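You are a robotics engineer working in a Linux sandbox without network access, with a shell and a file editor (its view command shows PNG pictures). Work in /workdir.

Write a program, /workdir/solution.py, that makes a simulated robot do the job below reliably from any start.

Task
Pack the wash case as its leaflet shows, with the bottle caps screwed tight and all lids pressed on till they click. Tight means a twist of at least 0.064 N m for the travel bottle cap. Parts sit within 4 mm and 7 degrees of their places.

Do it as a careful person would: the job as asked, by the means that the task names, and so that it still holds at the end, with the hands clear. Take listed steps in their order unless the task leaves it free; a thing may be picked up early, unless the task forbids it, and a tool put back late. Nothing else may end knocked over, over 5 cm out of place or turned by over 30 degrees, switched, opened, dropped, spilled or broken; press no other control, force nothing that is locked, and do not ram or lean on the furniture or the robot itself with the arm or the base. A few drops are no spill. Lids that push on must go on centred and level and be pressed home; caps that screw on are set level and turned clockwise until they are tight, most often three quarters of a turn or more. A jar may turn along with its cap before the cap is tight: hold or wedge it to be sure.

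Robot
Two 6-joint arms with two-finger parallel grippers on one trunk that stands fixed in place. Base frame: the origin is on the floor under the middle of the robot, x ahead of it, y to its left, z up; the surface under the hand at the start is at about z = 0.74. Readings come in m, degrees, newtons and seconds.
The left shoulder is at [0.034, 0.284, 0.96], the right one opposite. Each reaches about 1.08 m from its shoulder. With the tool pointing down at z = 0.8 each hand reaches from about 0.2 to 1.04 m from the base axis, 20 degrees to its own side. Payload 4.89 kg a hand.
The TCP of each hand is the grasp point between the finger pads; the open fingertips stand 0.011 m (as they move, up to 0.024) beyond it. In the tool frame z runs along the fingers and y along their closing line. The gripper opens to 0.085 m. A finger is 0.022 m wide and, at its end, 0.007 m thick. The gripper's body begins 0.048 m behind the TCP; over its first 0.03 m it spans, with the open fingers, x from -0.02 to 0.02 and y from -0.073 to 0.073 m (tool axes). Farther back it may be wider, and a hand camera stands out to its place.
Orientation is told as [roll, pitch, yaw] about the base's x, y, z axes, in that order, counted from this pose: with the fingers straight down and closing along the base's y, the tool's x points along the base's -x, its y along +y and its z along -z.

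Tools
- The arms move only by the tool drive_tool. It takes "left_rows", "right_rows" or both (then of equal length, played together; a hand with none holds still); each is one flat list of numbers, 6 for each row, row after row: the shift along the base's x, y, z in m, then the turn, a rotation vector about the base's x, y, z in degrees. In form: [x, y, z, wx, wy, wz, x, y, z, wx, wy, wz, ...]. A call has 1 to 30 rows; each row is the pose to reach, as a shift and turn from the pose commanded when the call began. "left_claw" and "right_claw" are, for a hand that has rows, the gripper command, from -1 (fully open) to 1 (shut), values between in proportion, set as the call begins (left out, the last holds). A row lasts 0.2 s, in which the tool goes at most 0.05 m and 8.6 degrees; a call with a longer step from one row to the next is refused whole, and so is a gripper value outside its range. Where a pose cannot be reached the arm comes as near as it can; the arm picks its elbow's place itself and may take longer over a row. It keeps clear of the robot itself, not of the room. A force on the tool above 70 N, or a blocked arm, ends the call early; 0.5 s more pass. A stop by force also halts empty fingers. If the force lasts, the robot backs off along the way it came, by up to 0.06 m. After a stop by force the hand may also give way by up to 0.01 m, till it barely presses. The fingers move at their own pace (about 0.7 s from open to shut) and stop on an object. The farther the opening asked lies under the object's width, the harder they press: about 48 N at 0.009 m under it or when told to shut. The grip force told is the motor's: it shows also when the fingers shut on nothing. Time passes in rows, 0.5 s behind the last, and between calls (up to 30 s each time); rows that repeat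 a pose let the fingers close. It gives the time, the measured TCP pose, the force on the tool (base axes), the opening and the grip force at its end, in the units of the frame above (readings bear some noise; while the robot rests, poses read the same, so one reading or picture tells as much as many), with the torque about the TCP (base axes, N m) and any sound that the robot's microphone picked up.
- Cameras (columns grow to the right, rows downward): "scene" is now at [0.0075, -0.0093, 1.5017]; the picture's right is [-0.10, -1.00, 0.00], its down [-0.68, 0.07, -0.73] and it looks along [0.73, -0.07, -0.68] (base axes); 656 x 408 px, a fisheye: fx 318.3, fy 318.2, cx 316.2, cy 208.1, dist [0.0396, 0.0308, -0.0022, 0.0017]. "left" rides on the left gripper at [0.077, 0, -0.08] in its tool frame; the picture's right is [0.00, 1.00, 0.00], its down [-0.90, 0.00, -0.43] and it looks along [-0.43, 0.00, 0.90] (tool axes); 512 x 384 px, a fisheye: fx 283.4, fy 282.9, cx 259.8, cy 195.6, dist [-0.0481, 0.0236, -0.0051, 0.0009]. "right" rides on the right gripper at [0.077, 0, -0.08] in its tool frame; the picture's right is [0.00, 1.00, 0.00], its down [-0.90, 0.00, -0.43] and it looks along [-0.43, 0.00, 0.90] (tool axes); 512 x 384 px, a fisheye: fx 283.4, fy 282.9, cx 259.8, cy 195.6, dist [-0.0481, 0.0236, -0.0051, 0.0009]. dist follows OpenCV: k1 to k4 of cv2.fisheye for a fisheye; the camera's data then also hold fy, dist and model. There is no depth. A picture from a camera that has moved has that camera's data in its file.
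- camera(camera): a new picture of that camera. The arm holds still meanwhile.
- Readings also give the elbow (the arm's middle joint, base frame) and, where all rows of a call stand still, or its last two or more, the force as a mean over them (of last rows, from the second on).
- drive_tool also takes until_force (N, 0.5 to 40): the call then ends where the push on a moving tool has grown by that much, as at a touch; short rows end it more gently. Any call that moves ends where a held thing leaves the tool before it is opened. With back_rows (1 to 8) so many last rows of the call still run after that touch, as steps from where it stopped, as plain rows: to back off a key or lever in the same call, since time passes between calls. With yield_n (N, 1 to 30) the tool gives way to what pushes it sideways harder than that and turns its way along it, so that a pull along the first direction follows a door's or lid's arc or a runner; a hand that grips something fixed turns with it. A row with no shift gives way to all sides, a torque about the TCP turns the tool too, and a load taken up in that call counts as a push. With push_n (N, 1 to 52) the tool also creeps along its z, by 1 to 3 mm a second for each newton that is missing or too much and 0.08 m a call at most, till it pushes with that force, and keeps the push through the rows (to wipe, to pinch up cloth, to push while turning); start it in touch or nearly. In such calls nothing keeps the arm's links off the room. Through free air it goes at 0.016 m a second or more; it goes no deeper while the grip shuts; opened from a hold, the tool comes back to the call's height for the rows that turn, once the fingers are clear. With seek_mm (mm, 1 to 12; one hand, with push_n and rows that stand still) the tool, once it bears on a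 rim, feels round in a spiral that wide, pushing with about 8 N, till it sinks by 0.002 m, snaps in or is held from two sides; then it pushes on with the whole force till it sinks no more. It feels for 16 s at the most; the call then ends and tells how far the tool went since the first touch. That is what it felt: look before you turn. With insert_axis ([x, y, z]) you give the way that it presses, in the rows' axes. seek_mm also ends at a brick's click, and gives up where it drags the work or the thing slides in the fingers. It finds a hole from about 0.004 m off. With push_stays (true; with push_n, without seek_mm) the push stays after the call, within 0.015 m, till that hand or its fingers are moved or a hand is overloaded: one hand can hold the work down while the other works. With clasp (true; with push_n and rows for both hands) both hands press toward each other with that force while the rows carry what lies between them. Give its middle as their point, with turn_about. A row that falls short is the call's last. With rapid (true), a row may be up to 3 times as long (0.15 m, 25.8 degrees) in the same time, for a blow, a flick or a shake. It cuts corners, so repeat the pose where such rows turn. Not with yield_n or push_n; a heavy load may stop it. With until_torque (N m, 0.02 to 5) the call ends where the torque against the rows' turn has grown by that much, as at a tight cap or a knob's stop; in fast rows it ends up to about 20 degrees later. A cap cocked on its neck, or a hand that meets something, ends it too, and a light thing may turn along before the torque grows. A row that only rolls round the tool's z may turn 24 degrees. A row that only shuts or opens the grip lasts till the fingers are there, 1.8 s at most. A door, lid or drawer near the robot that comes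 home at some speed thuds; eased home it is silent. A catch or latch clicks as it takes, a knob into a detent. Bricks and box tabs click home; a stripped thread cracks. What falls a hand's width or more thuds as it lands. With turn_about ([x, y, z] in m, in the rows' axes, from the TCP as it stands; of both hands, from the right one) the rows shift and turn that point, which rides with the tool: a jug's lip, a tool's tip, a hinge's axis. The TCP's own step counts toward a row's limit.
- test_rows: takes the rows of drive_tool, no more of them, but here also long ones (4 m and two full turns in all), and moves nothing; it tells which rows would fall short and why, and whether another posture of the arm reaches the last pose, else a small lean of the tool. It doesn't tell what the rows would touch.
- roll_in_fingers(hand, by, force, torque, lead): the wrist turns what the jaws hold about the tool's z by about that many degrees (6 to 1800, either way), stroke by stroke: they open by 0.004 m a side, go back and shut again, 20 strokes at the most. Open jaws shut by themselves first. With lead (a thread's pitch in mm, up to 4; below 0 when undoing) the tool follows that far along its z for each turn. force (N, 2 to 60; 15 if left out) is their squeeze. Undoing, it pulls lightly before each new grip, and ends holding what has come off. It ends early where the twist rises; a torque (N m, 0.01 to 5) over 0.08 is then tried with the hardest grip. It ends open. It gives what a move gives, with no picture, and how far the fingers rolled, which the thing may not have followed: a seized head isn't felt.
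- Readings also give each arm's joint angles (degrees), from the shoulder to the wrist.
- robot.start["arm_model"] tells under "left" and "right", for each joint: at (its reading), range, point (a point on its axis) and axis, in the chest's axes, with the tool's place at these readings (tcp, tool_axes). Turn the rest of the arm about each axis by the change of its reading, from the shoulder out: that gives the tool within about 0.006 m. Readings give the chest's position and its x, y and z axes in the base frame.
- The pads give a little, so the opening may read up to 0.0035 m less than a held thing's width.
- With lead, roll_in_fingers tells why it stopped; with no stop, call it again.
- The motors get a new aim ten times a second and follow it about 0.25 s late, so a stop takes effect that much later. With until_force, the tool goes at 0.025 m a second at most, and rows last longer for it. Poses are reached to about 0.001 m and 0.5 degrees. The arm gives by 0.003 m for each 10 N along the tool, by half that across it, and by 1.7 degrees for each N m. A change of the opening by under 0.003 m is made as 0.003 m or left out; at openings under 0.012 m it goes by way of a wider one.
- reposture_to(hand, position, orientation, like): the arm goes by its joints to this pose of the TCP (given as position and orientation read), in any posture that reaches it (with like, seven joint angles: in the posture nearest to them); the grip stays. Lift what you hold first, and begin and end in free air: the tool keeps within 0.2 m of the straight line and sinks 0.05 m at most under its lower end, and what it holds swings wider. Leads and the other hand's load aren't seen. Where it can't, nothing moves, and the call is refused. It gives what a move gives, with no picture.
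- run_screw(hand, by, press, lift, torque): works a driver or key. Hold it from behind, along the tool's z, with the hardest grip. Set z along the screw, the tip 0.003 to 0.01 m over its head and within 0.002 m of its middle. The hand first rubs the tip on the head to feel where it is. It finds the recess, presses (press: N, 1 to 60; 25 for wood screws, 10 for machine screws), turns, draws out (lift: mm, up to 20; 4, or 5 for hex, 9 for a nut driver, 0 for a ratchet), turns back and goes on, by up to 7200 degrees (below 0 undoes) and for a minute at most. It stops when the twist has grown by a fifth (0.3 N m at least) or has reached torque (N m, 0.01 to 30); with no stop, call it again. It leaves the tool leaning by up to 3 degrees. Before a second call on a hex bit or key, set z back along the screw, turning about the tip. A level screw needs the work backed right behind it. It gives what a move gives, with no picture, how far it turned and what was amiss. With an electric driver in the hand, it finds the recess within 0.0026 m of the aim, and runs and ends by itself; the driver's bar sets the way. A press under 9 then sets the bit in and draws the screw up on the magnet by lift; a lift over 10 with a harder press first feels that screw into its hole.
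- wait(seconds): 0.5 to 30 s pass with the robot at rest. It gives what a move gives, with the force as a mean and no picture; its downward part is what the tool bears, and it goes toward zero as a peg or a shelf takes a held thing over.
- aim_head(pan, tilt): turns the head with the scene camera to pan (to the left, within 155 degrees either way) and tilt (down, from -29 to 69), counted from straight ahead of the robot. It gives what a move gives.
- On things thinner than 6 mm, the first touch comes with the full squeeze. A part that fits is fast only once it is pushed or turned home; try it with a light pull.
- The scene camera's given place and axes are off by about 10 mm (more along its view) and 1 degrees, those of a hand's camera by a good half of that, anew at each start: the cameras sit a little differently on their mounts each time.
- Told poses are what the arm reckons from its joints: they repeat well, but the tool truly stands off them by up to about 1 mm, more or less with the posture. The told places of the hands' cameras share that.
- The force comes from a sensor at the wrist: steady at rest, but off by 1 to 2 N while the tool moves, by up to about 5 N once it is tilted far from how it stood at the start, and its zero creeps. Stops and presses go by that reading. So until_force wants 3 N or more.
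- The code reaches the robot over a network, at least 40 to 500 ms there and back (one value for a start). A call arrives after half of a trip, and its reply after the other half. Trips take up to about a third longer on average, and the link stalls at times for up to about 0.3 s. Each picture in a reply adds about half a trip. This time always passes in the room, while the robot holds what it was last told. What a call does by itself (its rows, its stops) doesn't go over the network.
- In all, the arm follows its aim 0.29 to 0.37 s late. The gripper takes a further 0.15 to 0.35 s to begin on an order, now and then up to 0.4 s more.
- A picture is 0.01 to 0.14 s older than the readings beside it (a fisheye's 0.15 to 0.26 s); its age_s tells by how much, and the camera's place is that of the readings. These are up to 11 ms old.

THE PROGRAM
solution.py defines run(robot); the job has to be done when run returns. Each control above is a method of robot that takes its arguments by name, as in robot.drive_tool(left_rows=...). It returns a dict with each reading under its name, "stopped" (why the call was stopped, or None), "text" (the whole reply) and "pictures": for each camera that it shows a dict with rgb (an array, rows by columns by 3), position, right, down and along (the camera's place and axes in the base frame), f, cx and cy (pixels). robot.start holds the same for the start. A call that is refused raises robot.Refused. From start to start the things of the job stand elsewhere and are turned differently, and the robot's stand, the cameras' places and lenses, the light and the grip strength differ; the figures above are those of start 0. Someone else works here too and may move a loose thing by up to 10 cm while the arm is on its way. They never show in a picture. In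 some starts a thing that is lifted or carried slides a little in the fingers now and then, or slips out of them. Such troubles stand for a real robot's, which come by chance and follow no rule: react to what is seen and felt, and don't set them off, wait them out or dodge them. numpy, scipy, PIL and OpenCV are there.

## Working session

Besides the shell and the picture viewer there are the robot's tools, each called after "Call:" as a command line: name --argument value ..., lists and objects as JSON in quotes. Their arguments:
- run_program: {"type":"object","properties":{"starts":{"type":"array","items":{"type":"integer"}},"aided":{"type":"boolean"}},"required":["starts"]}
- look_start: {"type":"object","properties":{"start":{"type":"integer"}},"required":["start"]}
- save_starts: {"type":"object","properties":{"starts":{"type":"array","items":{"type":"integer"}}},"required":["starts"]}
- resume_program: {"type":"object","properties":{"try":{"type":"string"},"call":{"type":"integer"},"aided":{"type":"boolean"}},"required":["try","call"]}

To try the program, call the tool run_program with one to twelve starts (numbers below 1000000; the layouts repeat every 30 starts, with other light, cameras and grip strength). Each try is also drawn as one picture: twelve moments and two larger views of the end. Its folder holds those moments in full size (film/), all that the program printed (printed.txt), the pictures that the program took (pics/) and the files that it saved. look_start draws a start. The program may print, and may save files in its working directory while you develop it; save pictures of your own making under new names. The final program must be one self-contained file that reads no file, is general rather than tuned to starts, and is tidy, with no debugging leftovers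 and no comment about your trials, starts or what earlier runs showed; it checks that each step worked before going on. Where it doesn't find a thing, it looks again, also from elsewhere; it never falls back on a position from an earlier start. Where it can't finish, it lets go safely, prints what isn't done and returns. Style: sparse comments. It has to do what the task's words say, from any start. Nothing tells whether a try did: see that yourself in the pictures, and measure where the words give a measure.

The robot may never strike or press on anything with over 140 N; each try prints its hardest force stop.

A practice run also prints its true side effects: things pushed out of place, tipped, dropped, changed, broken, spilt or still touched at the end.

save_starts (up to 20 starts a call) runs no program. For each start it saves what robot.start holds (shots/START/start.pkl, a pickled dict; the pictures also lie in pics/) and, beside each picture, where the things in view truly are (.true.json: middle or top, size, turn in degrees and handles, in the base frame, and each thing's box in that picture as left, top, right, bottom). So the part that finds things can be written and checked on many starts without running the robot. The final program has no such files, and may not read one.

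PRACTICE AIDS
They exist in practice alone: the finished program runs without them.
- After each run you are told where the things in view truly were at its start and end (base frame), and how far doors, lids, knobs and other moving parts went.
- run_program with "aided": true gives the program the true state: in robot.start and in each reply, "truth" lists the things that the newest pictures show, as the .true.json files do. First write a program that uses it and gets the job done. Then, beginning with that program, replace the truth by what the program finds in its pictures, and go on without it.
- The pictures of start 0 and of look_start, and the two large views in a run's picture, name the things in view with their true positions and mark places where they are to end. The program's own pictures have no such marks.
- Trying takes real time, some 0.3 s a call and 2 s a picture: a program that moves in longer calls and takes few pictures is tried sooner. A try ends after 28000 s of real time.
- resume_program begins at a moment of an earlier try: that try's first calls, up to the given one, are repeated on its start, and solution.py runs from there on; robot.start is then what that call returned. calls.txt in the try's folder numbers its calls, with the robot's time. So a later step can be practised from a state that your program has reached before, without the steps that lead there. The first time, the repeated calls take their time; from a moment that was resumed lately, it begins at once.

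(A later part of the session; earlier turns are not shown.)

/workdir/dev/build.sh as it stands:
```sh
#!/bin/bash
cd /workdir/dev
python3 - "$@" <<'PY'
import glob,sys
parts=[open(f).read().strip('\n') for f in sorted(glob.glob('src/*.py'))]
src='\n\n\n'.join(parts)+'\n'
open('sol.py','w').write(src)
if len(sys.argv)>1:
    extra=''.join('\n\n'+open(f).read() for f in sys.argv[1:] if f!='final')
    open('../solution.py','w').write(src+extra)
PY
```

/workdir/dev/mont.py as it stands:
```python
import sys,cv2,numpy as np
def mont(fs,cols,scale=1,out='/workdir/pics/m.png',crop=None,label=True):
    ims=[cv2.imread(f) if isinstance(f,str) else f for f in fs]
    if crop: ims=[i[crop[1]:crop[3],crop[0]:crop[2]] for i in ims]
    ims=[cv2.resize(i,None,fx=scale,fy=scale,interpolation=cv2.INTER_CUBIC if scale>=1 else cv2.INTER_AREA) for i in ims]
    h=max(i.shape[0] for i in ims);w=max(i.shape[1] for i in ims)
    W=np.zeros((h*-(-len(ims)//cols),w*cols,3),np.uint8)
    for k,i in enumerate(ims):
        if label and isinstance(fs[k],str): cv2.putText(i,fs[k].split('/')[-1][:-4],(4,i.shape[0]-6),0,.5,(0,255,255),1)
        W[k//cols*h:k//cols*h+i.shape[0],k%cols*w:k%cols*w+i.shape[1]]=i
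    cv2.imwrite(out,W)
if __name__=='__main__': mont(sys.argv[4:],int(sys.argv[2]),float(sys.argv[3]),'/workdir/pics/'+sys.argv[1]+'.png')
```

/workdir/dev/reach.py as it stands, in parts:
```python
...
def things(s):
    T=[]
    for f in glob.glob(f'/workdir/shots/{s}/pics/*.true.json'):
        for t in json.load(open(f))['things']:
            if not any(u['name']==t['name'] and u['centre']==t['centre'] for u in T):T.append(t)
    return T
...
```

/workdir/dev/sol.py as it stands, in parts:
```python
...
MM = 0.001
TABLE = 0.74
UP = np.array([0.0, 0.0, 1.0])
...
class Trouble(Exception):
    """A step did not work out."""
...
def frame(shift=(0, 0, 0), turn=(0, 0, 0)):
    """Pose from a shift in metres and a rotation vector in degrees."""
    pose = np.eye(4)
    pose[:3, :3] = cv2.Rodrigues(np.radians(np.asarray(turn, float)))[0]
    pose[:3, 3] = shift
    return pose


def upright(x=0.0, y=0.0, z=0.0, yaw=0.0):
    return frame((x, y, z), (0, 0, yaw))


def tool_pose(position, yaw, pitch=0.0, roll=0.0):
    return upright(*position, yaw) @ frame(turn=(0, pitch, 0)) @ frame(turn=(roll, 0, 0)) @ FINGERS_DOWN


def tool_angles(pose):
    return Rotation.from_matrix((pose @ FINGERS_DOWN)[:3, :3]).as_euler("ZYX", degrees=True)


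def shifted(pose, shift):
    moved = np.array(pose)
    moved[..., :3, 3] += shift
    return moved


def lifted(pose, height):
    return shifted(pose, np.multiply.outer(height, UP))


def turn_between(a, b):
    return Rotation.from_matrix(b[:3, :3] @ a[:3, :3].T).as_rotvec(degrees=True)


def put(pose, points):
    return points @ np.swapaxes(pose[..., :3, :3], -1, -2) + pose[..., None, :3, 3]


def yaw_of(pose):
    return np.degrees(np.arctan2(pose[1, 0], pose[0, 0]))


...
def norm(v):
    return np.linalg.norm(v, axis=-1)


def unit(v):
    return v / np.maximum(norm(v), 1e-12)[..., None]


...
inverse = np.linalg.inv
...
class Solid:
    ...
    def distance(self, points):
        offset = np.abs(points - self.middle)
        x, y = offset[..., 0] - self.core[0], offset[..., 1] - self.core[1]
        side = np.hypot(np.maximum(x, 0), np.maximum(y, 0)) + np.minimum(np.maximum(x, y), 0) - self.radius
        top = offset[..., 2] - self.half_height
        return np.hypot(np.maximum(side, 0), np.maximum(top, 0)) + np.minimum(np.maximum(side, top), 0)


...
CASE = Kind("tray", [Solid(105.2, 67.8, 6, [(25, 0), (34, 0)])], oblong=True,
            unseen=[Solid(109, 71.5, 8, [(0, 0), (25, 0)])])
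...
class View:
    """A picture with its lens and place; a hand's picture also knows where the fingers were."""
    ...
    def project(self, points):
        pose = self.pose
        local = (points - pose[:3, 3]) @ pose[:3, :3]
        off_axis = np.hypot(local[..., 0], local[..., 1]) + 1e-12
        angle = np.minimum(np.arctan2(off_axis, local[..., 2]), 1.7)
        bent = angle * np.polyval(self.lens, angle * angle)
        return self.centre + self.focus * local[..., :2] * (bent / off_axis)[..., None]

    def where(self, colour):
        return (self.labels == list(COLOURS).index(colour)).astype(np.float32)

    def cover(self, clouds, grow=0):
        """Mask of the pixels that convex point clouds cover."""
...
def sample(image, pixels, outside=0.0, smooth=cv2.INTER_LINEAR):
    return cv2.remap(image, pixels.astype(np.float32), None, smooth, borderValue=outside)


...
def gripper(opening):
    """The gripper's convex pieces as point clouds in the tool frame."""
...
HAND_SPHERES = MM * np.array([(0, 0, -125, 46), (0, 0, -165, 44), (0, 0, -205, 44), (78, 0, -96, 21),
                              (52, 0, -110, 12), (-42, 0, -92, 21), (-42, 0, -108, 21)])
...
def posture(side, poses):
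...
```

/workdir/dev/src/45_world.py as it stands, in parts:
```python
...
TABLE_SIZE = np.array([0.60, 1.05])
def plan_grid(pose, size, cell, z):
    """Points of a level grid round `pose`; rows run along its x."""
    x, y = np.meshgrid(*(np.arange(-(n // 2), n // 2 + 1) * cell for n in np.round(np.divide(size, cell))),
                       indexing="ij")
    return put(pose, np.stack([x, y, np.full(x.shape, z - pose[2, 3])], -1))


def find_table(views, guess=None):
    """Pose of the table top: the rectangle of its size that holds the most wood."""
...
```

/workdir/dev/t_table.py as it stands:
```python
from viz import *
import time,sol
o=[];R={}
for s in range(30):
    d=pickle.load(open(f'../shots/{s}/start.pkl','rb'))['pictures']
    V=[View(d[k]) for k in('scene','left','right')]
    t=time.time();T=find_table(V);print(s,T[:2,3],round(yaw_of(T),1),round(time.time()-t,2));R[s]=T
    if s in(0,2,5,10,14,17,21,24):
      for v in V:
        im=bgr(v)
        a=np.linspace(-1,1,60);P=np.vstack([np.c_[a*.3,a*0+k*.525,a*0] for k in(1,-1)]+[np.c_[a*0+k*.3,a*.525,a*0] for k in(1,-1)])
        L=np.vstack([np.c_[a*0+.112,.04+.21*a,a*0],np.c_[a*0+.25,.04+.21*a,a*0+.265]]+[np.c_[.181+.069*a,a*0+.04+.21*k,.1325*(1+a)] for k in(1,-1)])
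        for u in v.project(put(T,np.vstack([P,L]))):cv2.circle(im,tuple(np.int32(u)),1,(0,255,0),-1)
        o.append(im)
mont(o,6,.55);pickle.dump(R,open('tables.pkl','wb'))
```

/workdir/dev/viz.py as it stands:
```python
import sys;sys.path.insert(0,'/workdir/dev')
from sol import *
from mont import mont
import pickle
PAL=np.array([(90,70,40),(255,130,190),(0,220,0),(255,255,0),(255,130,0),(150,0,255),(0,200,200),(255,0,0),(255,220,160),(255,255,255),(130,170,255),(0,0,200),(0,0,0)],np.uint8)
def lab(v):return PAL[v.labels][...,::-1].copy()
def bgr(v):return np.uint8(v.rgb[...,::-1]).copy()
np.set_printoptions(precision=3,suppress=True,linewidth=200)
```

View /workdir/pics/m.png

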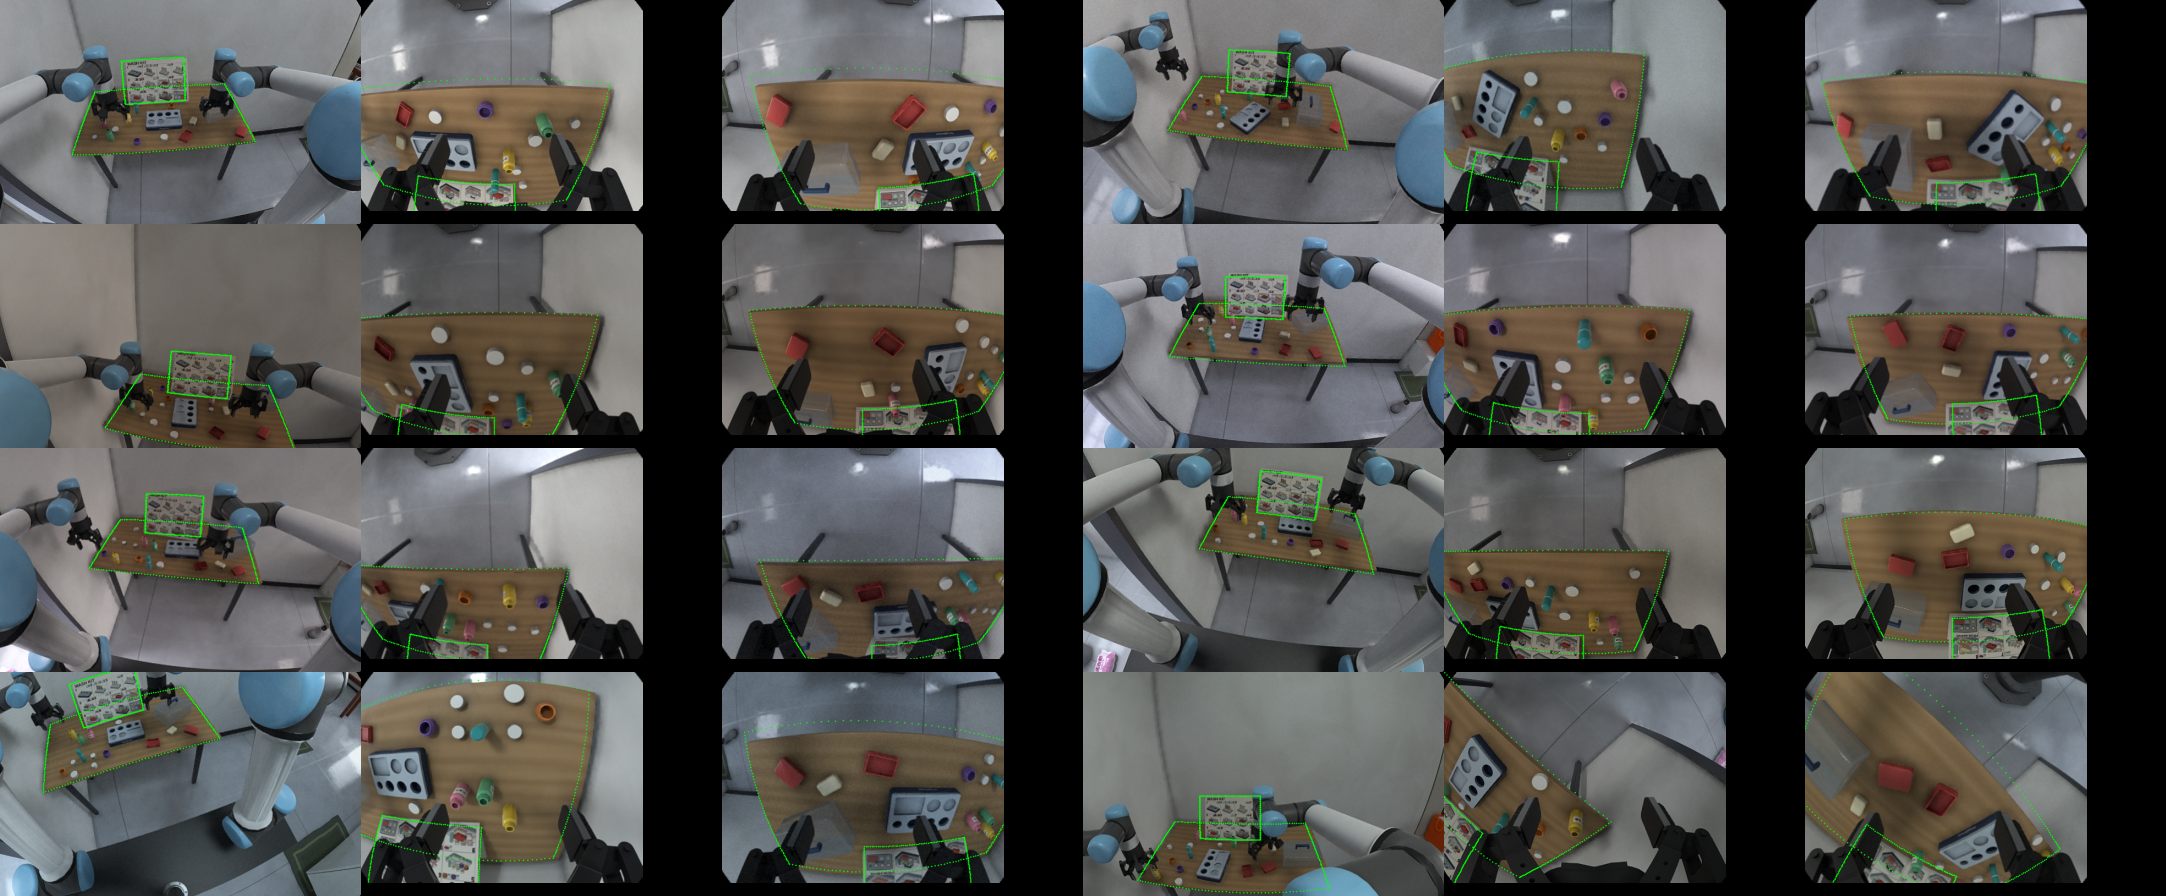

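```bash
cd /workdir/dev; python3 t_table.py >/dev/null; python3 - <<'EOF'
from viz import *
R=pickle.load(open('tables.pkl','rb'));o=[]
for s,k in((17,'scene'),(24,'left'),(2,'scene'),(14,'left')):
    v=View(pickle.load(open(f'../shots/{s}/start.pkl','rb'))['pictures'][k]);im=bgr(v);T=R[s]
    z=np.linspace(-.74,.5,80)
    for x,c in((-.4,(0,255,0)),(-.5,(0,0,255)),(-.6,(255,0,0)),(-.7,(0,255,255)),(.325,(255,0,255))):
        for u in v.project(put(T,np.c_[z*0+x,z*0+.55,z])):cv2.circle(im,tuple(np.int32(u)),1,c,-1)
    a=np.linspace(-.8,.325,80)
    for u in v.project(put(T,np.vstack([np.c_[a,a*0+.55,a*0-.74],np.c_[a*0+.325,a*1.3+.13,a*0-.74]]))):cv2.circle(im,tuple(np.int32(u)),1,(255,255,0),-1)
    o.append(im)
mont(o,2,1.3)
EOF
```

```text
(no output)
```

View /workdir/pics/m.png

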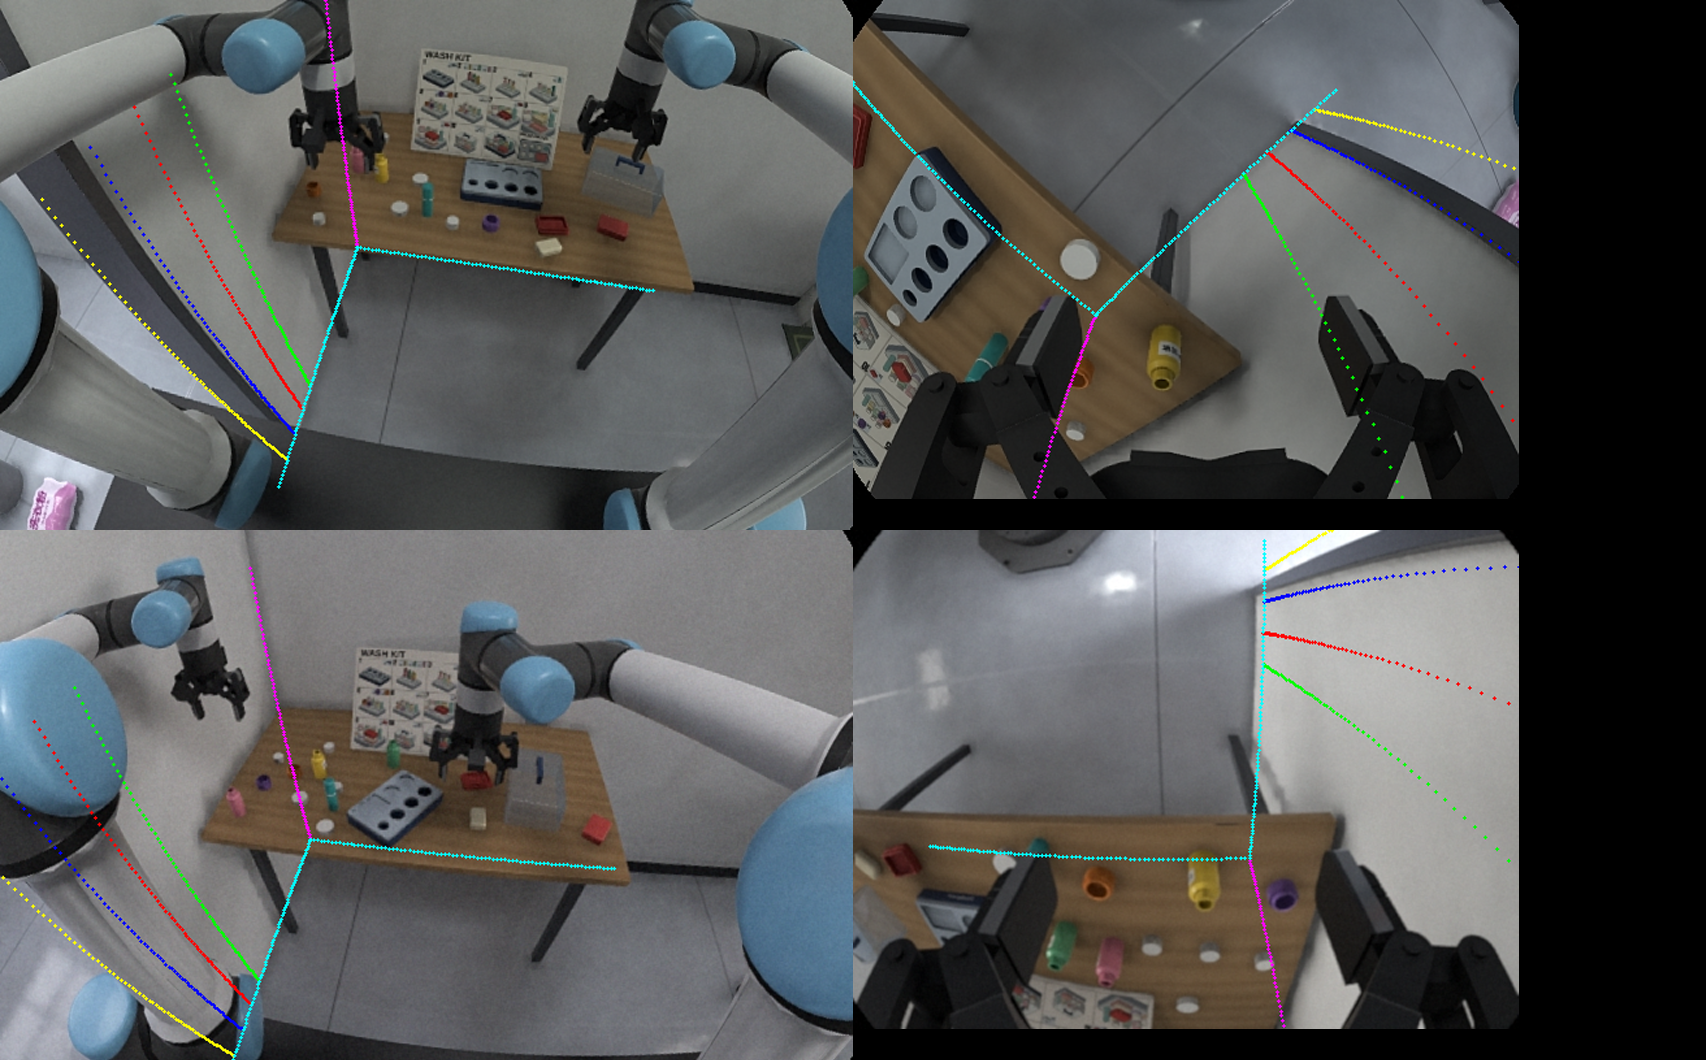

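```bash
cd /workdir; cat >> dev/src/45_world.py <<'EOF'


# In the table's frame: the walls at its back and left, and the leaflet that leans on its stand.
BACK_WALL, LEFT_WALL, LEFT_WALL_END = 0.325, 0.548, -0.64
LEAFLET_FRONT, LEAFLET_SLOPE, LEAFLET_HEIGHT, LEAFLET_SIDES = 0.105, 0.52, 0.27, (-0.185, 0.245)
LEAFLET = np.array([(LEAFLET_FRONT + LEAFLET_SLOPE * z + back, y, z) for z in np.linspace(0, LEAFLET_HEIGHT, 6)
                    for y in np.linspace(*LEAFLET_SIDES, 8) for back in (0, 0.02)])


class Thing:
    """A part on the table, in the case or in a hand; its pose is None while it is not known."""

    def __init__(self, name, kind):
        self.name, self.kind = name, kind
        self.parent = self.local = None
        self.seen_from = np.inf

    @property
    def pose(self):
        return self.parent.pose @ self.local if self.parent else self.local

    def set(self, pose, parent=None):
        self.parent = parent
        self.local = inverse(parent.pose) @ pose if parent else pose

    def clouds(self):
        return [put(self.pose, solid.points) for solid in self.kind.solids]


class World:
    def __init__(self, things):
        self.things = things
        self.table = None

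    def known(self):
        return [thing for thing in self.things if thing.local is not None]

    def on_table(self, points, margin=0.0):
        return (np.abs(put(inverse(self.table), points)[..., :2]) < TABLE_SIZE / 2 - margin).all(-1)

    def room_gap(self, points):
        x, y, z = np.moveaxis(put(inverse(self.table), points), -1, 0)
        left = np.maximum(LEFT_WALL - y, LEFT_WALL_END - x)
        face = (LEAFLET_FRONT + LEAFLET_SLOPE * z - x) / np.hypot(1, LEAFLET_SLOPE)
        beside = np.maximum(LEAFLET_SIDES[0] - y, y - LEAFLET_SIDES[1])
        leaflet = np.maximum(np.maximum(face, beside), z - LEAFLET_HEIGHT)
        return np.minimum(np.minimum(left, BACK_WALL - x), leaflet)

    def crowding(self, hand, poses, opening, load=None, ignore=(), also=(), margin=0.5 * MM):
        """A cost for each tool pose that grows as the arm nears things; infinite if out of reach or touching."""
        cost = np.full(len(poses), np.inf)
        arm = posture(hand.side, poses)
        index = np.flatnonzero(arm.reachable)
        if not len(index):
            return cost
        local = np.vstack(gripper(opening) + ([] if load is None else [load]))
        points = np.concatenate([put(poses[index], np.vstack([local, HAND_SPHERES[:, :3]])), arm.joints[index]], 1)
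        radii = np.r_[np.zeros(len(local)), HAND_SPHERES[:, 3], np.full(arm.joints.shape[1], 0.06)]
        room = (self.room_gap(points) - radii).min(1)
        lowest = points[..., 2] - radii
        fine = (room > 7 * MM) & (lowest.min(1) > TABLE + 1.5 * MM)
        index, points, room, lowest = index[fine], points[fine], room[fine], lowest[fine]
        total = (np.maximum(0.03 - room, 0) / 0.012) ** 2 + (np.maximum(28 - arm.bend[index], 0) / 14) ** 2
        others = [(t.kind, t.pose) for t in self.known() if t not in ignore and t.parent is not hand]
        for kind, pose in others + list(also):
            middle = put(pose, UP[None] * kind.height / 2)[0]
            reach = np.hypot(kind.radius, kind.height / 2) + 0.01
            rows, columns = np.nonzero(lowest < middle[2] + reach)
            near = norm(points[rows, columns] - middle) < reach + radii[columns]
            rows, columns = rows[near], columns[near]
            inside = put(inverse(pose), points[rows, columns])
            gap = np.ones(len(index))
            np.minimum.at(gap, rows, np.min([s.distance(inside) for s in kind.solids], axis=0) - radii[columns])
            total += np.where(gap > margin, (np.maximum(7 * MM - gap, 0) / (4 * MM)) ** 2, np.inf)
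        cost[index] = total
        return cost

    def hidden(self, view, kind, pose, skip=None):
        """Mask of where a thing of this kind at this pose cannot be told from the picture."""
        eye = view.pose[:3, 3]
        top = put(pose, UP[None] * kind.height)[0]
        clouds = []
        for other in self.known():
            if other is skip:
                continue
            if other.kind is CASE:
                in_front = top[2] < other.pose[2, 3] + CASE.height and kind is not CASE
            else:
                other_top = put(other.pose, UP[None] * other.kind.height)[0]
                beside = norm((other_top - top)[:2]) > 0.01
                nearer = norm((other_top - eye)[:2]) < norm((top - eye)[:2]) if beside else other_top[2] > top[2]
                held = isinstance(other.parent, Hand)
                in_front = held or kind is CASE or (nearer and other_top[2] > pose[2, 3])
            if in_front or other.kind.colour == kind.colour:
                clouds += other.clouds()
        return view.cover(clouds, 2) | self.fingers(view)

    @staticmethod
    def fingers(view):
        if not view.hand:
            return np.zeros(view.labels.shape, np.uint8)
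        pieces = [put(view.tool, piece) for piece in gripper(view.opening)]
        return view.cover(pieces, 3 if view.hand.calibrated else 14)

    def candidates(self, kind, views, count, near=None):
        """Upright poses on the table at which the kind's colour fills its shape in the views."""
        cell = 4 * MM if kind is CASE else 2.5 * MM
        centre, extent = (self.table, TABLE_SIZE) if near is None else (upright(*near[:2], TABLE), (0.5, 0.5))
        clouds = [put(self.table, LEAFLET)] + [cloud for thing in self.known() for cloud in thing.clouds()]
        shape = kind.seen[0]
        heights = [shape.middle[2] + shape.half_height * k for k in ((0.9,) if kind.oblong else (-0.9, 0.9))]
        layers = []
        for height in heights:
            grid = plan_grid(centre, extent, cell, TABLE + height)
            own = shown = 0
            for view in views:
                free = 1 - (view.cover(clouds, 1) | self.fingers(view)).astype(np.float32)
                pixels = view.project(grid)
                own = own + sample(view.where(kind.colour) * free, pixels)
                shown = shown + sample(free, pixels)
            layers.append((own, shown))
        allowed = self.on_table(grid, shape.radius)
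        size = 2 * kind.radius if kind is CASE else 2 * (norm(shape.core) + shape.radius)
        best, yaws = np.zeros(allowed.shape), np.zeros(allowed.shape)
        for yaw in range(0, 180, 6) if kind.oblong else (0,):
            patch = plan_grid(upright(yaw=-yaw), (size, size), cell, shape.middle[2])
            patch = (shape.distance(patch) < 0).astype(np.float32)
            own, shown = np.moveaxis([[cv2.filter2D(image, -1, patch / patch.sum(), borderType=cv2.BORDER_CONSTANT)
                                       for image in layer] for layer in layers], 1, 0)
            score = (own / (shown + 0.25)).mean(0) * allowed
            yaws[score > best] = yaw
            best = np.maximum(best, score)
        found = []
        while len(found) < count and best.max() > 0.3:
            at = np.unravel_index(best.argmax(), best.shape)
            found.append(upright(*grid[at][:2], TABLE, yaw_of(centre) + yaws[at]))
            best[norm(grid - grid[at]) < max(0.6 * size, 0.025)] = 0
        return found
EOF
cat > dev/src/50_hand.py <<'EOF'
# ---------------------------------------------------------------- moving a hand

CARRY = TABLE + 0.128


class Hand:
    """One arm: its readings, the pose it was last told, and moves that keep clear of things."""

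    def __init__(self, job, name):
        self.job, self.name, self.side = job, name, 1 if name == "left" else -1
        self.mount, self.calibrated = np.eye(4), False
        self.aim = self.pose
        self.parked = False

    def read(self, key):
        return np.asarray(self.job.reading[f"{self.name}_{key}"], float)

    @property
    def pose(self):
        return tool_pose(self.read("position"), *self.read("orientation")[::-1])

    @property
    def opening(self):
        return float(np.clip(self.read("grip_width"), 0, 0.085))

    @property
    def load(self):
        return next((thing for thing in self.job.world.things if thing.parent is self), None)

    def load_points(self):
        return put(self.load.local, self.load.kind.points[::2]) if self.load else None

    def drive(self, poses, opening=None, free=True, **options):
        """Plays tool poses as rows; tells whether it got through without a stop."""
        poses = list(poses)
        while poses:
            rows = []
            while poses and len(rows) < 30 and norm(turn_between(self.aim, poses[0])) < 170:
                last = poses.pop(0)
                rows += [*(last[:3, 3] - self.aim[:3, 3]), *turn_between(self.aim, last)]
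            order = {f"{self.name}_rows": [float(value) for value in rows], **options}
            if opening is not None:
                order[f"{self.name}_claw"] = float(np.clip(1 - 2 * opening / 0.085, -1, 1))
            self.job.note(self.job.robot.drive_tool(**order))
            if self.job.reading["stopped"]:
                self.aim = self.pose
                return False
            self.aim = last
        if free:
            miss, twist = self.pose[:3, 3] - self.aim[:3, 3], turn_between(self.aim, self.pose)
            share = 0.3 if norm(miss) < 1.5 * MM and norm(twist) < 1 else 1.0
            self.aim = frame(self.aim[:3, 3] + share * miss, share * twist) @ shifted(self.aim, -self.aim[:3, 3])
        return True

    def between(self, start, goal, step=0.04):
        """Rows from one pose to another, turning the way that the wrist's range allows."""
        ends = np.array([np.r_[pose[:3, 3], posture(self.side, pose).yaw, tool_angles(pose)[1:]]
                         for pose in (start, goal)])
        change = ends[1] - ends[0]
        count = int(max(norm(change[:3]) / step, (abs(change[3]) + norm(change[4:])) / 8.2)) + 1
        return [tool_pose(row[:3], *row[3:]) for row in np.linspace(*ends, count + 1)[1:]]

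    def go(self, goal, step=0.04, rest=0, **options):
        return self.drive(self.between(self.aim, goal, step) + [goal] * rest, **options)

    def grip(self, opening, free=True):
        self.drive([self.aim] * 5, opening, free)

    def raised(self, poses, opening, load=None):
        """The poses lifted till hand and load pass over everything on the table."""
        points = np.vstack(gripper(opening)[:1] + [HAND_SPHERES[:, :3]] + ([] if load is None else [load]))
        radii = np.zeros(len(points))
        radii[len(gripper(opening)[0]):][:len(HAND_SPHERES)] = HAND_SPHERES[:, 3]
        points = np.vstack([points, points * (1, -1, 1)]) if load is None else points
        lowest = (put(poses, points)[..., 2] - np.resize(radii, len(points))).min(-1)
        return lifted(poses, np.maximum(CARRY - lowest, 0))

    def route(self, goal):
        world = self.job.world
        hubs = put(world.table, np.array([(-0.36, 0.08 * self.side, 0.0), (-0.45, -0.15, 0.0)]))
        ways = [[goal]]
        for hub in hubs:
            for early, late in ((0, 0.3), (0.3, 0), (0.3, 0.3), (0, 0.6), (0.6, 0), (0.6, 0.6), (1, 1)):
                for rise in (0, 0.04, 0.08):
                    ways.append([shifted(pose, share * (hub - pose[:3, 3]) * (1, 1, 0) + rise * (share > 0) * UP)
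                                 for pose, share in ((self.aim, early), (goal, late))] + [goal])
        best, least = None, np.inf
        for way in ways:
            rows = []
            for start, end in zip([self.aim] + way, way):
                rows += self.between(start, end)
            cost = world.crowding(self, np.array([self.aim] + rows), self.opening, self.load_points(), margin=4 * MM)
            if np.isinf(cost[0]):
                cost[:3] = np.minimum(cost[:3], 9)
            if cost.max() < min(cost[0], 5) + cost[-1] + 1.5:
                return rows
            if cost.max() < least:
                best, least = rows, cost.max()
        if best is None:
            raise Trouble(f"the {self.name} hand finds no clear way")
        return best

    def travel(self, goal, opening=None):
        self.parked = False
        if not self.drive(self.route(goal) + [goal] * 2, opening):
            raise Trouble(f"the {self.name} hand was stopped on its way")

    def rise(self):
        """Straight up till clear of things; where the reach ends, back towards the shoulder as well."""
        high = self.raised(self.pose, self.opening, self.load_points())
        if high[2, 3] - self.pose[2, 3] > 2 * MM:
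            self.go(high, 0.025)

    def park(self):
        if not self.parked:
            self.rise()
            spots = np.array([tool_pose((x, y * self.side, 1.03), 0)
                              for x, y in ((0.42, 0.27), (0.36, 0.22), (0.42, 0.2), (0.3, 0.18))])
            self.travel(spots[self.job.world.crowding(self, spots, 0.085).argmin()])
            self.parked = True

    def viewpoint(self, target, distance, turn=0.0):
        """A free pose from which the camera sees the target from about this side and distance."""
        outward = unit((target - (0.06, 0.42 * self.side, 0)) * (1, 1, 0))
        heading = np.degrees(np.arctan2(outward[1], outward[0]))
        eye = np.array([0.077, 0, -0.08]) + distance * unit(np.array([-0.22, 0, 1]))
        options = np.array([(swing, lean) for swing in (0, 20, -20, 40, -40, 70, -70) for lean in range(0, 56, 8)])
        poses = np.array([frame(target, lean * np.cross(outward, UP)) @ tool_pose((0, 0, 0), heading + turn + swing)
                          @ frame(-eye) for swing, lean in options])
        poses = self.raised(poses, 0.085)
        cost = self.job.world.crowding(self, poses, 0.085) + (options[:, 0] / 40) ** 2 + (options[:, 1] / 25) ** 2
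        return poses[cost.argmin()] if np.isfinite(cost.min()) else None

    def picture(self):
        return View(self.job.robot.camera(camera=self.name)["pictures"][self.name], self)
EOF
cat > dev/src/60_job.py <<'EOF'
# ---------------------------------------------------------------- the job

class Job:
    def __init__(self, robot):
        self.robot, self.reading = robot, robot.start
        self.sounds = ""
        self.case = Thing("wash case", CASE)
        self.world = World([self.case])
        self.hands = [Hand(self, "left"), Hand(self, "right")]

    def note(self, reading):
        self.reading = reading
        self.sounds += "".join(line for line in reading["text"].splitlines() if "heard" in line)

    def use(self, hand):
        for other in self.hands:
            if other is not hand:
                other.park()
EOF
cat > dev/x_survey.py <<'EOF'
import pickle
def run(robot):
    job=Job(robot);w=job.world;P=robot.start['pictures']
    V=[View(P['scene'])]+[View(P[h.name],h) for h in job.hands]
    w.table=find_table(V)
    c=w.candidates(CASE,V,1)[0];print('table',w.table[:2,3],yaw_of(w.table),'case',c[:2,3],yaw_of(c))
    out=[]
    def shot(h,p,tag):
        if p is None: print('no view',h.name,tag);return
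        try:h.travel(p)
        except Trouble as e:print(e,tag,job.reading['text'][-300:]);return
        r=robot.camera(camera=h.name);print(h.name,tag,p[:3,3].round(3),tool_angles(p).round(),job.reading['time_s'],norm(h.pose[:3,3]-p[:3,3]).round(4))
        out.append(dict(hand=h.name,tag=tag,pic=r['pictures'][h.name],truth=r.get('truth'),tool=h.pose,opening=h.opening))
    for h in job.hands[::-1]:
        job.use(h)
        for x,y in ([(-.1,.3),(.1,.3)] if h.side>0 else [(-.1,-.33),(.03,-.2)]):
            shot(h,h.viewpoint(put(w.table,np.array([[x,y,0]]))[0],.33),'survey')
        t=c[:3,3]+UP*.034
        shot(h,h.viewpoint(t,.31),'high')
        for turn in (-100,0,100):shot(h,h.viewpoint(t,.21,turn),'calib')
    pickle.dump(dict(views=out,table=w.table,case=c),open('survey.pkl','wb'))
EOF
dev/build.sh x_survey.py; cd dev; cat > fake.py <<'EOF'
from viz import *
class Fake:
    class Refused(Exception):pass
    def __init__(s,n):
        s.start=pickle.load(open(f'/workdir/shots/{n}/start.pkl','rb'));s.r=dict(s.start,stopped=None,text='');s.calls=0
    def drive_tool(s,**k):
        s.r=dict(s.r);s.calls+=1
        for h in('left','right'):
            if h+'_rows' in k:
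                R=np.reshape(k[h+'_rows'],(-1,6));assert len(R)<=30
                p=tool_pose(s.r[h+'_position'],*s.r[h+'_orientation'][::-1]);q=p
                for r in R:
                    n=frame(p[:3,3]+r[:3],r[3:])@shifted(p,-p[:3,3]);assert norm(n[:3,3]-q[:3,3])<=.05 and norm(turn_between(q,n))<=8.6,(norm(n[:3,3]-q[:3,3]),norm(turn_between(q,n)));q=n
                s.r[h+'_position']=q[:3,3];s.r[h+'_orientation']=tool_angles(q)[::-1];s.r['time_s']+=.2*len(R)+.5
                if h+'_claw' in k:s.r[h+'_grip_width']=(1-k[h+'_claw'])/2*.085
        return s.r
    def camera(s,camera):return s.start
EOF
sed -i 's/while poses and len(rows) < 30 and/while poses and len(rows) < 180 and/' src/50_hand.py; ./build.sh x_survey.py; python3 - <<'EOF'
from fake import *
import time,io,contextlib
exec(open('x_survey.py').read())
for n in range(30):
    t=time.time();b=io.StringIO()
    with contextlib.redirect_stdout(b):run(Fake(n))
    L=b.getvalue().split('\n')
    print(n,round(time.time()-t,1),L[0],[l for l in L if 'no ' in l],L[-2])
    if n in(0,24):print(b.getvalue())
EOF
```

```text
0 0.4 table [ 0.846 -0.014] 0.0 case [ 0.766 -0.018] 90.0 [] left calib [0.778 0.012 0.899] [68.  0.  0.] 40.199999999999996 0.0
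table [ 0.846 -0.014] 0.0 case [ 0.766 -0.018] 90.0
right survey [ 0.752 -0.343  0.982] [6. 0. 0.] 3.8000000000000003 0.0
right survey [ 0.882 -0.213  0.982] [14.  0.  0.] 5.7 0.0
right high [ 0.775 -0.013  0.997] [30.  0.  0.] 7.800000000000001 0.0
right calib [ 0.777 -0.048  0.899] [-70.   0.   0.] 11.3 0.0
right calib [ 0.794 -0.002  0.899] [30.  0.  0.] 14.8 0.0
right calib [0.746 0.007 0.899] [130.   0.   0.] 18.3 0.0
left survey [0.752 0.285 0.982] [-11.   0.   0.] 25.099999999999998 0.0
left survey [0.919 0.29  0.981] [-9. -8.  0.] 26.999999999999996 0.0
left high [ 0.775 -0.023  0.997] [-32.   0.   0.] 29.699999999999996 0.0
left calib [ 0.745 -0.042  0.899] [-132.    0.    0.] 33.199999999999996 0.0
left calib [ 0.793 -0.035  0.899] [-32.   0.   0.] 36.699999999999996 0.0
left calib [0.778 0.012 0.899] [68.  0.  0.] 40.199999999999996 0.0

1 0.4 table [ 0.858 -0.002] 1.0 case [ 0.794 -0.019] 91.0 [] left calib [0.806 0.011 0.899] [69.  0.  0.] 41.2 0.0
2 0.4 table [0.862 0.108] 0.0 case [0.726 0.148] 150.0 [] left calib [0.733 0.179 0.899] [78.  0.  0.] 42.8 0.0
3 0.4 table [0.87  0.002] 0.44999999999999996 case [ 0.814 -0.034] 102.45 [] left calib [ 0.826 -0.005  0.899] [69.  0.  0.] 41.60000000000001 0.0
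4 0.4 table [ 0.848 -0.002] 0.5 case [0.78  0.021] 90.5 [] left calib [0.79  0.052 0.899] [71.  0.  0.] 40.8 0.0
5 0.4 table [0.868 0.002] -0.3 case [0.789 0.102] 5.699999999999999 [] left calib [0.796 0.133 0.899] [76.  0.  0.] 41.599999999999994 0.0
6 0.4 table [ 0.868 -0.01 ] 0.0 case [ 0.804 -0.01 ] 90.0 [] left calib [0.815 0.02  0.899] [70.  0.  0.] 40.800000000000004 0.0
7 0.4 table [ 0.866 -0.018] 1.0 case [ 0.814 -0.027] 91.0 [] left calib [0.825 0.003 0.899] [69.  0.  0.] 40.800000000000004 0.0
8 0.4 table [ 0.862 -0.004] 1.0 case [0.794 0.03 ] 169.0 [] left calib [0.803 0.061 0.899] [72.  0.  0.] 41.0 0.0
9 0.5 table [ 0.858 -0.008] 0.5 case [0.81  0.044] 0.5 [] left calib [0.819 0.074 0.899] [73.  0.  0.] 41.199999999999996 0.0
10 0.4 table [0.914 0.06 ] 0.0 case [0.882 0.092] 174.0 [] left calib [0.888 0.123 0.899] [78.  0.  0.] 45.400000000000006 0.0
11 0.4 table [0.86 0.01] -0.15 case [0.724 0.014] 161.85000000000002 [] left calib [0.736 0.044 0.899] [69.  0.  0.] 40.199999999999996 0.0
12 0.4 table [ 0.846 -0.002] -0.44999999999999996 case [ 0.77  -0.001] 101.55 [] left calib [0.781 0.028 0.899] [69.  0.  0.] 40.199999999999996 0.0
13 0.4 table [ 0.848 -0.045] 1.15 case [ 0.768 -0.042] 91.15 [] left calib [ 0.78  -0.013  0.899] [67.  0.  0.] 40.2 0.0
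14 0.4 table [0.96  0.118] 0.3 case [0.888 0.066] 90.3 [] left calib [0.88  0.103 0.897] [77.  1. -8.] 44.00000000000001 0.0
15 0.4 table [0.87  0.054] 0.0 case [ 0.866 -0.026] 90.0 [] left calib [0.861 0.013 0.897] [71.  1. -8.] 42.599999999999994 0.0
16 0.4 table [0.91  0.012] 0.0 case [0.794 0.02 ] 90.0 [] left calib [0.804 0.05  0.899] [71.  0.  0.] 41.6 0.0
17 0.4 table [ 0.916 -0.042] 0.0 case [ 0.904 -0.07 ] 90.0 [] left calib [ 0.885 -0.023  0.893] [ 69.   3. -16.] 42.8 0.0
18 0.4 table [0.866 0.002] 1.0 case [0.802 0.001] 73.0 [] left calib [0.813 0.031 0.899] [71.  0.  0.] 40.6 0.0
19 0.4 table [0.852 0.04 ] 0.5 case [0.708 0.063] 126.5 [] left calib [0.718 0.093 0.899] [71.  0.  0.] 40.599999999999994 0.0
20 0.4 table [0.86  0.092] 0.0 case [ 0.804 -0.036] 0.0 [] left calib [ 0.816 -0.006  0.899] [68.  0.  0.] 41.400000000000006 0.0
21 0.4 table [ 0.856 -0.006] -0.7999999999999999 case [ 0.776 -0.005] 89.2 [] left calib [0.787 0.025 0.899] [69.  0.  0.] 41.0 0.0
22 0.4 table [ 0.866 -0.056] 0.5 case [ 0.794 -0.081] 90.5 [] left calib [ 0.807 -0.052  0.899] [66.  0.  0.] 40.60000000000001 0.0
23 0.4 table [ 0.868 -0.042] 0.5499999999999999 case [ 0.784 -0.039] 90.55 [] left calib [ 0.796 -0.009  0.899] [68.  0.  0.] 41.6 0.0
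24 0.4 table [ 0.663 -0.534] -44.65 case [ 0.653 -0.356] 129.35 [] left calib [ 0.654 -0.305  0.893] [ 47.   3. -16.] 44.0 0.0
table [ 0.663 -0.534] -44.65 case [ 0.653 -0.356] 129.35
right survey [ 0.364 -0.702  0.982] [-43.   0.   0.] 4.800000000000001 0.0
right survey [ 0.549 -0.7    0.982] [-30.   0.   0.] 6.700000000000001 0.0
right high [ 0.663 -0.355  0.997] [6. 0. 0.] 9.600000000000001 0.0
right calib [ 0.651 -0.388  0.899] [-94.   0.   0.] 13.100000000000001 0.0
right calib [ 0.685 -0.352  0.899] [6. 0. 0.] 16.6 0.0
right calib [ 0.644 -0.325  0.899] [106.   0.   0.] 20.1 0.0
left survey [ 0.757 -0.209  0.975] [-42. -16.   0.] 27.5 0.0
left survey [ 0.815 -0.272  0.907] [-43. -48.   0.] 29.2 0.0
left high [ 0.622 -0.315  0.991] [-53. -16.   0.] 31.3 0.0
left calib [ 0.604 -0.343  0.893] [-152.    3.   16.] 35.4 0.0
left calib [ 0.64  -0.338  0.901] [-53. -24.  -0.] 39.7 0.0
left calib [ 0.654 -0.305  0.893] [ 47.   3. -16.] 44.0 0.0

25 0.4 table [0.862 0.01 ] 1.2000000000000004 case [0.762 0.02 ] 79.2 [] left calib [0.773 0.05  0.899] [70.  0.  0.] 41.4 0.0
26 0.4 table [0.912 0.048] -1.0 case [ 0.791 -0.034] 89.0 [] left calib [ 0.802 -0.004  0.899] [68.  0.  0.] 42.20000000000001 0.0
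27 0.4 table [0.864 0.006] 0.0 case [ 0.812 -0.002] 84.0 [] left calib [0.823 0.028 0.899] [71.  0.  0.] 41.6 0.0
28 0.4 table [ 0.898 -0.046] -1.0 case [ 0.814 -0.036] -1.0 [] left calib [ 0.826 -0.007  0.899] [69.  0.  0.] 40.800000000000004 0.0
29 0.4 table [0.864 0.112] 0.5 case [0.772 0.143] 6.5 [] left calib [0.778 0.174 0.899] [79.  0.  0.] 41.199999999999996 0.0
```

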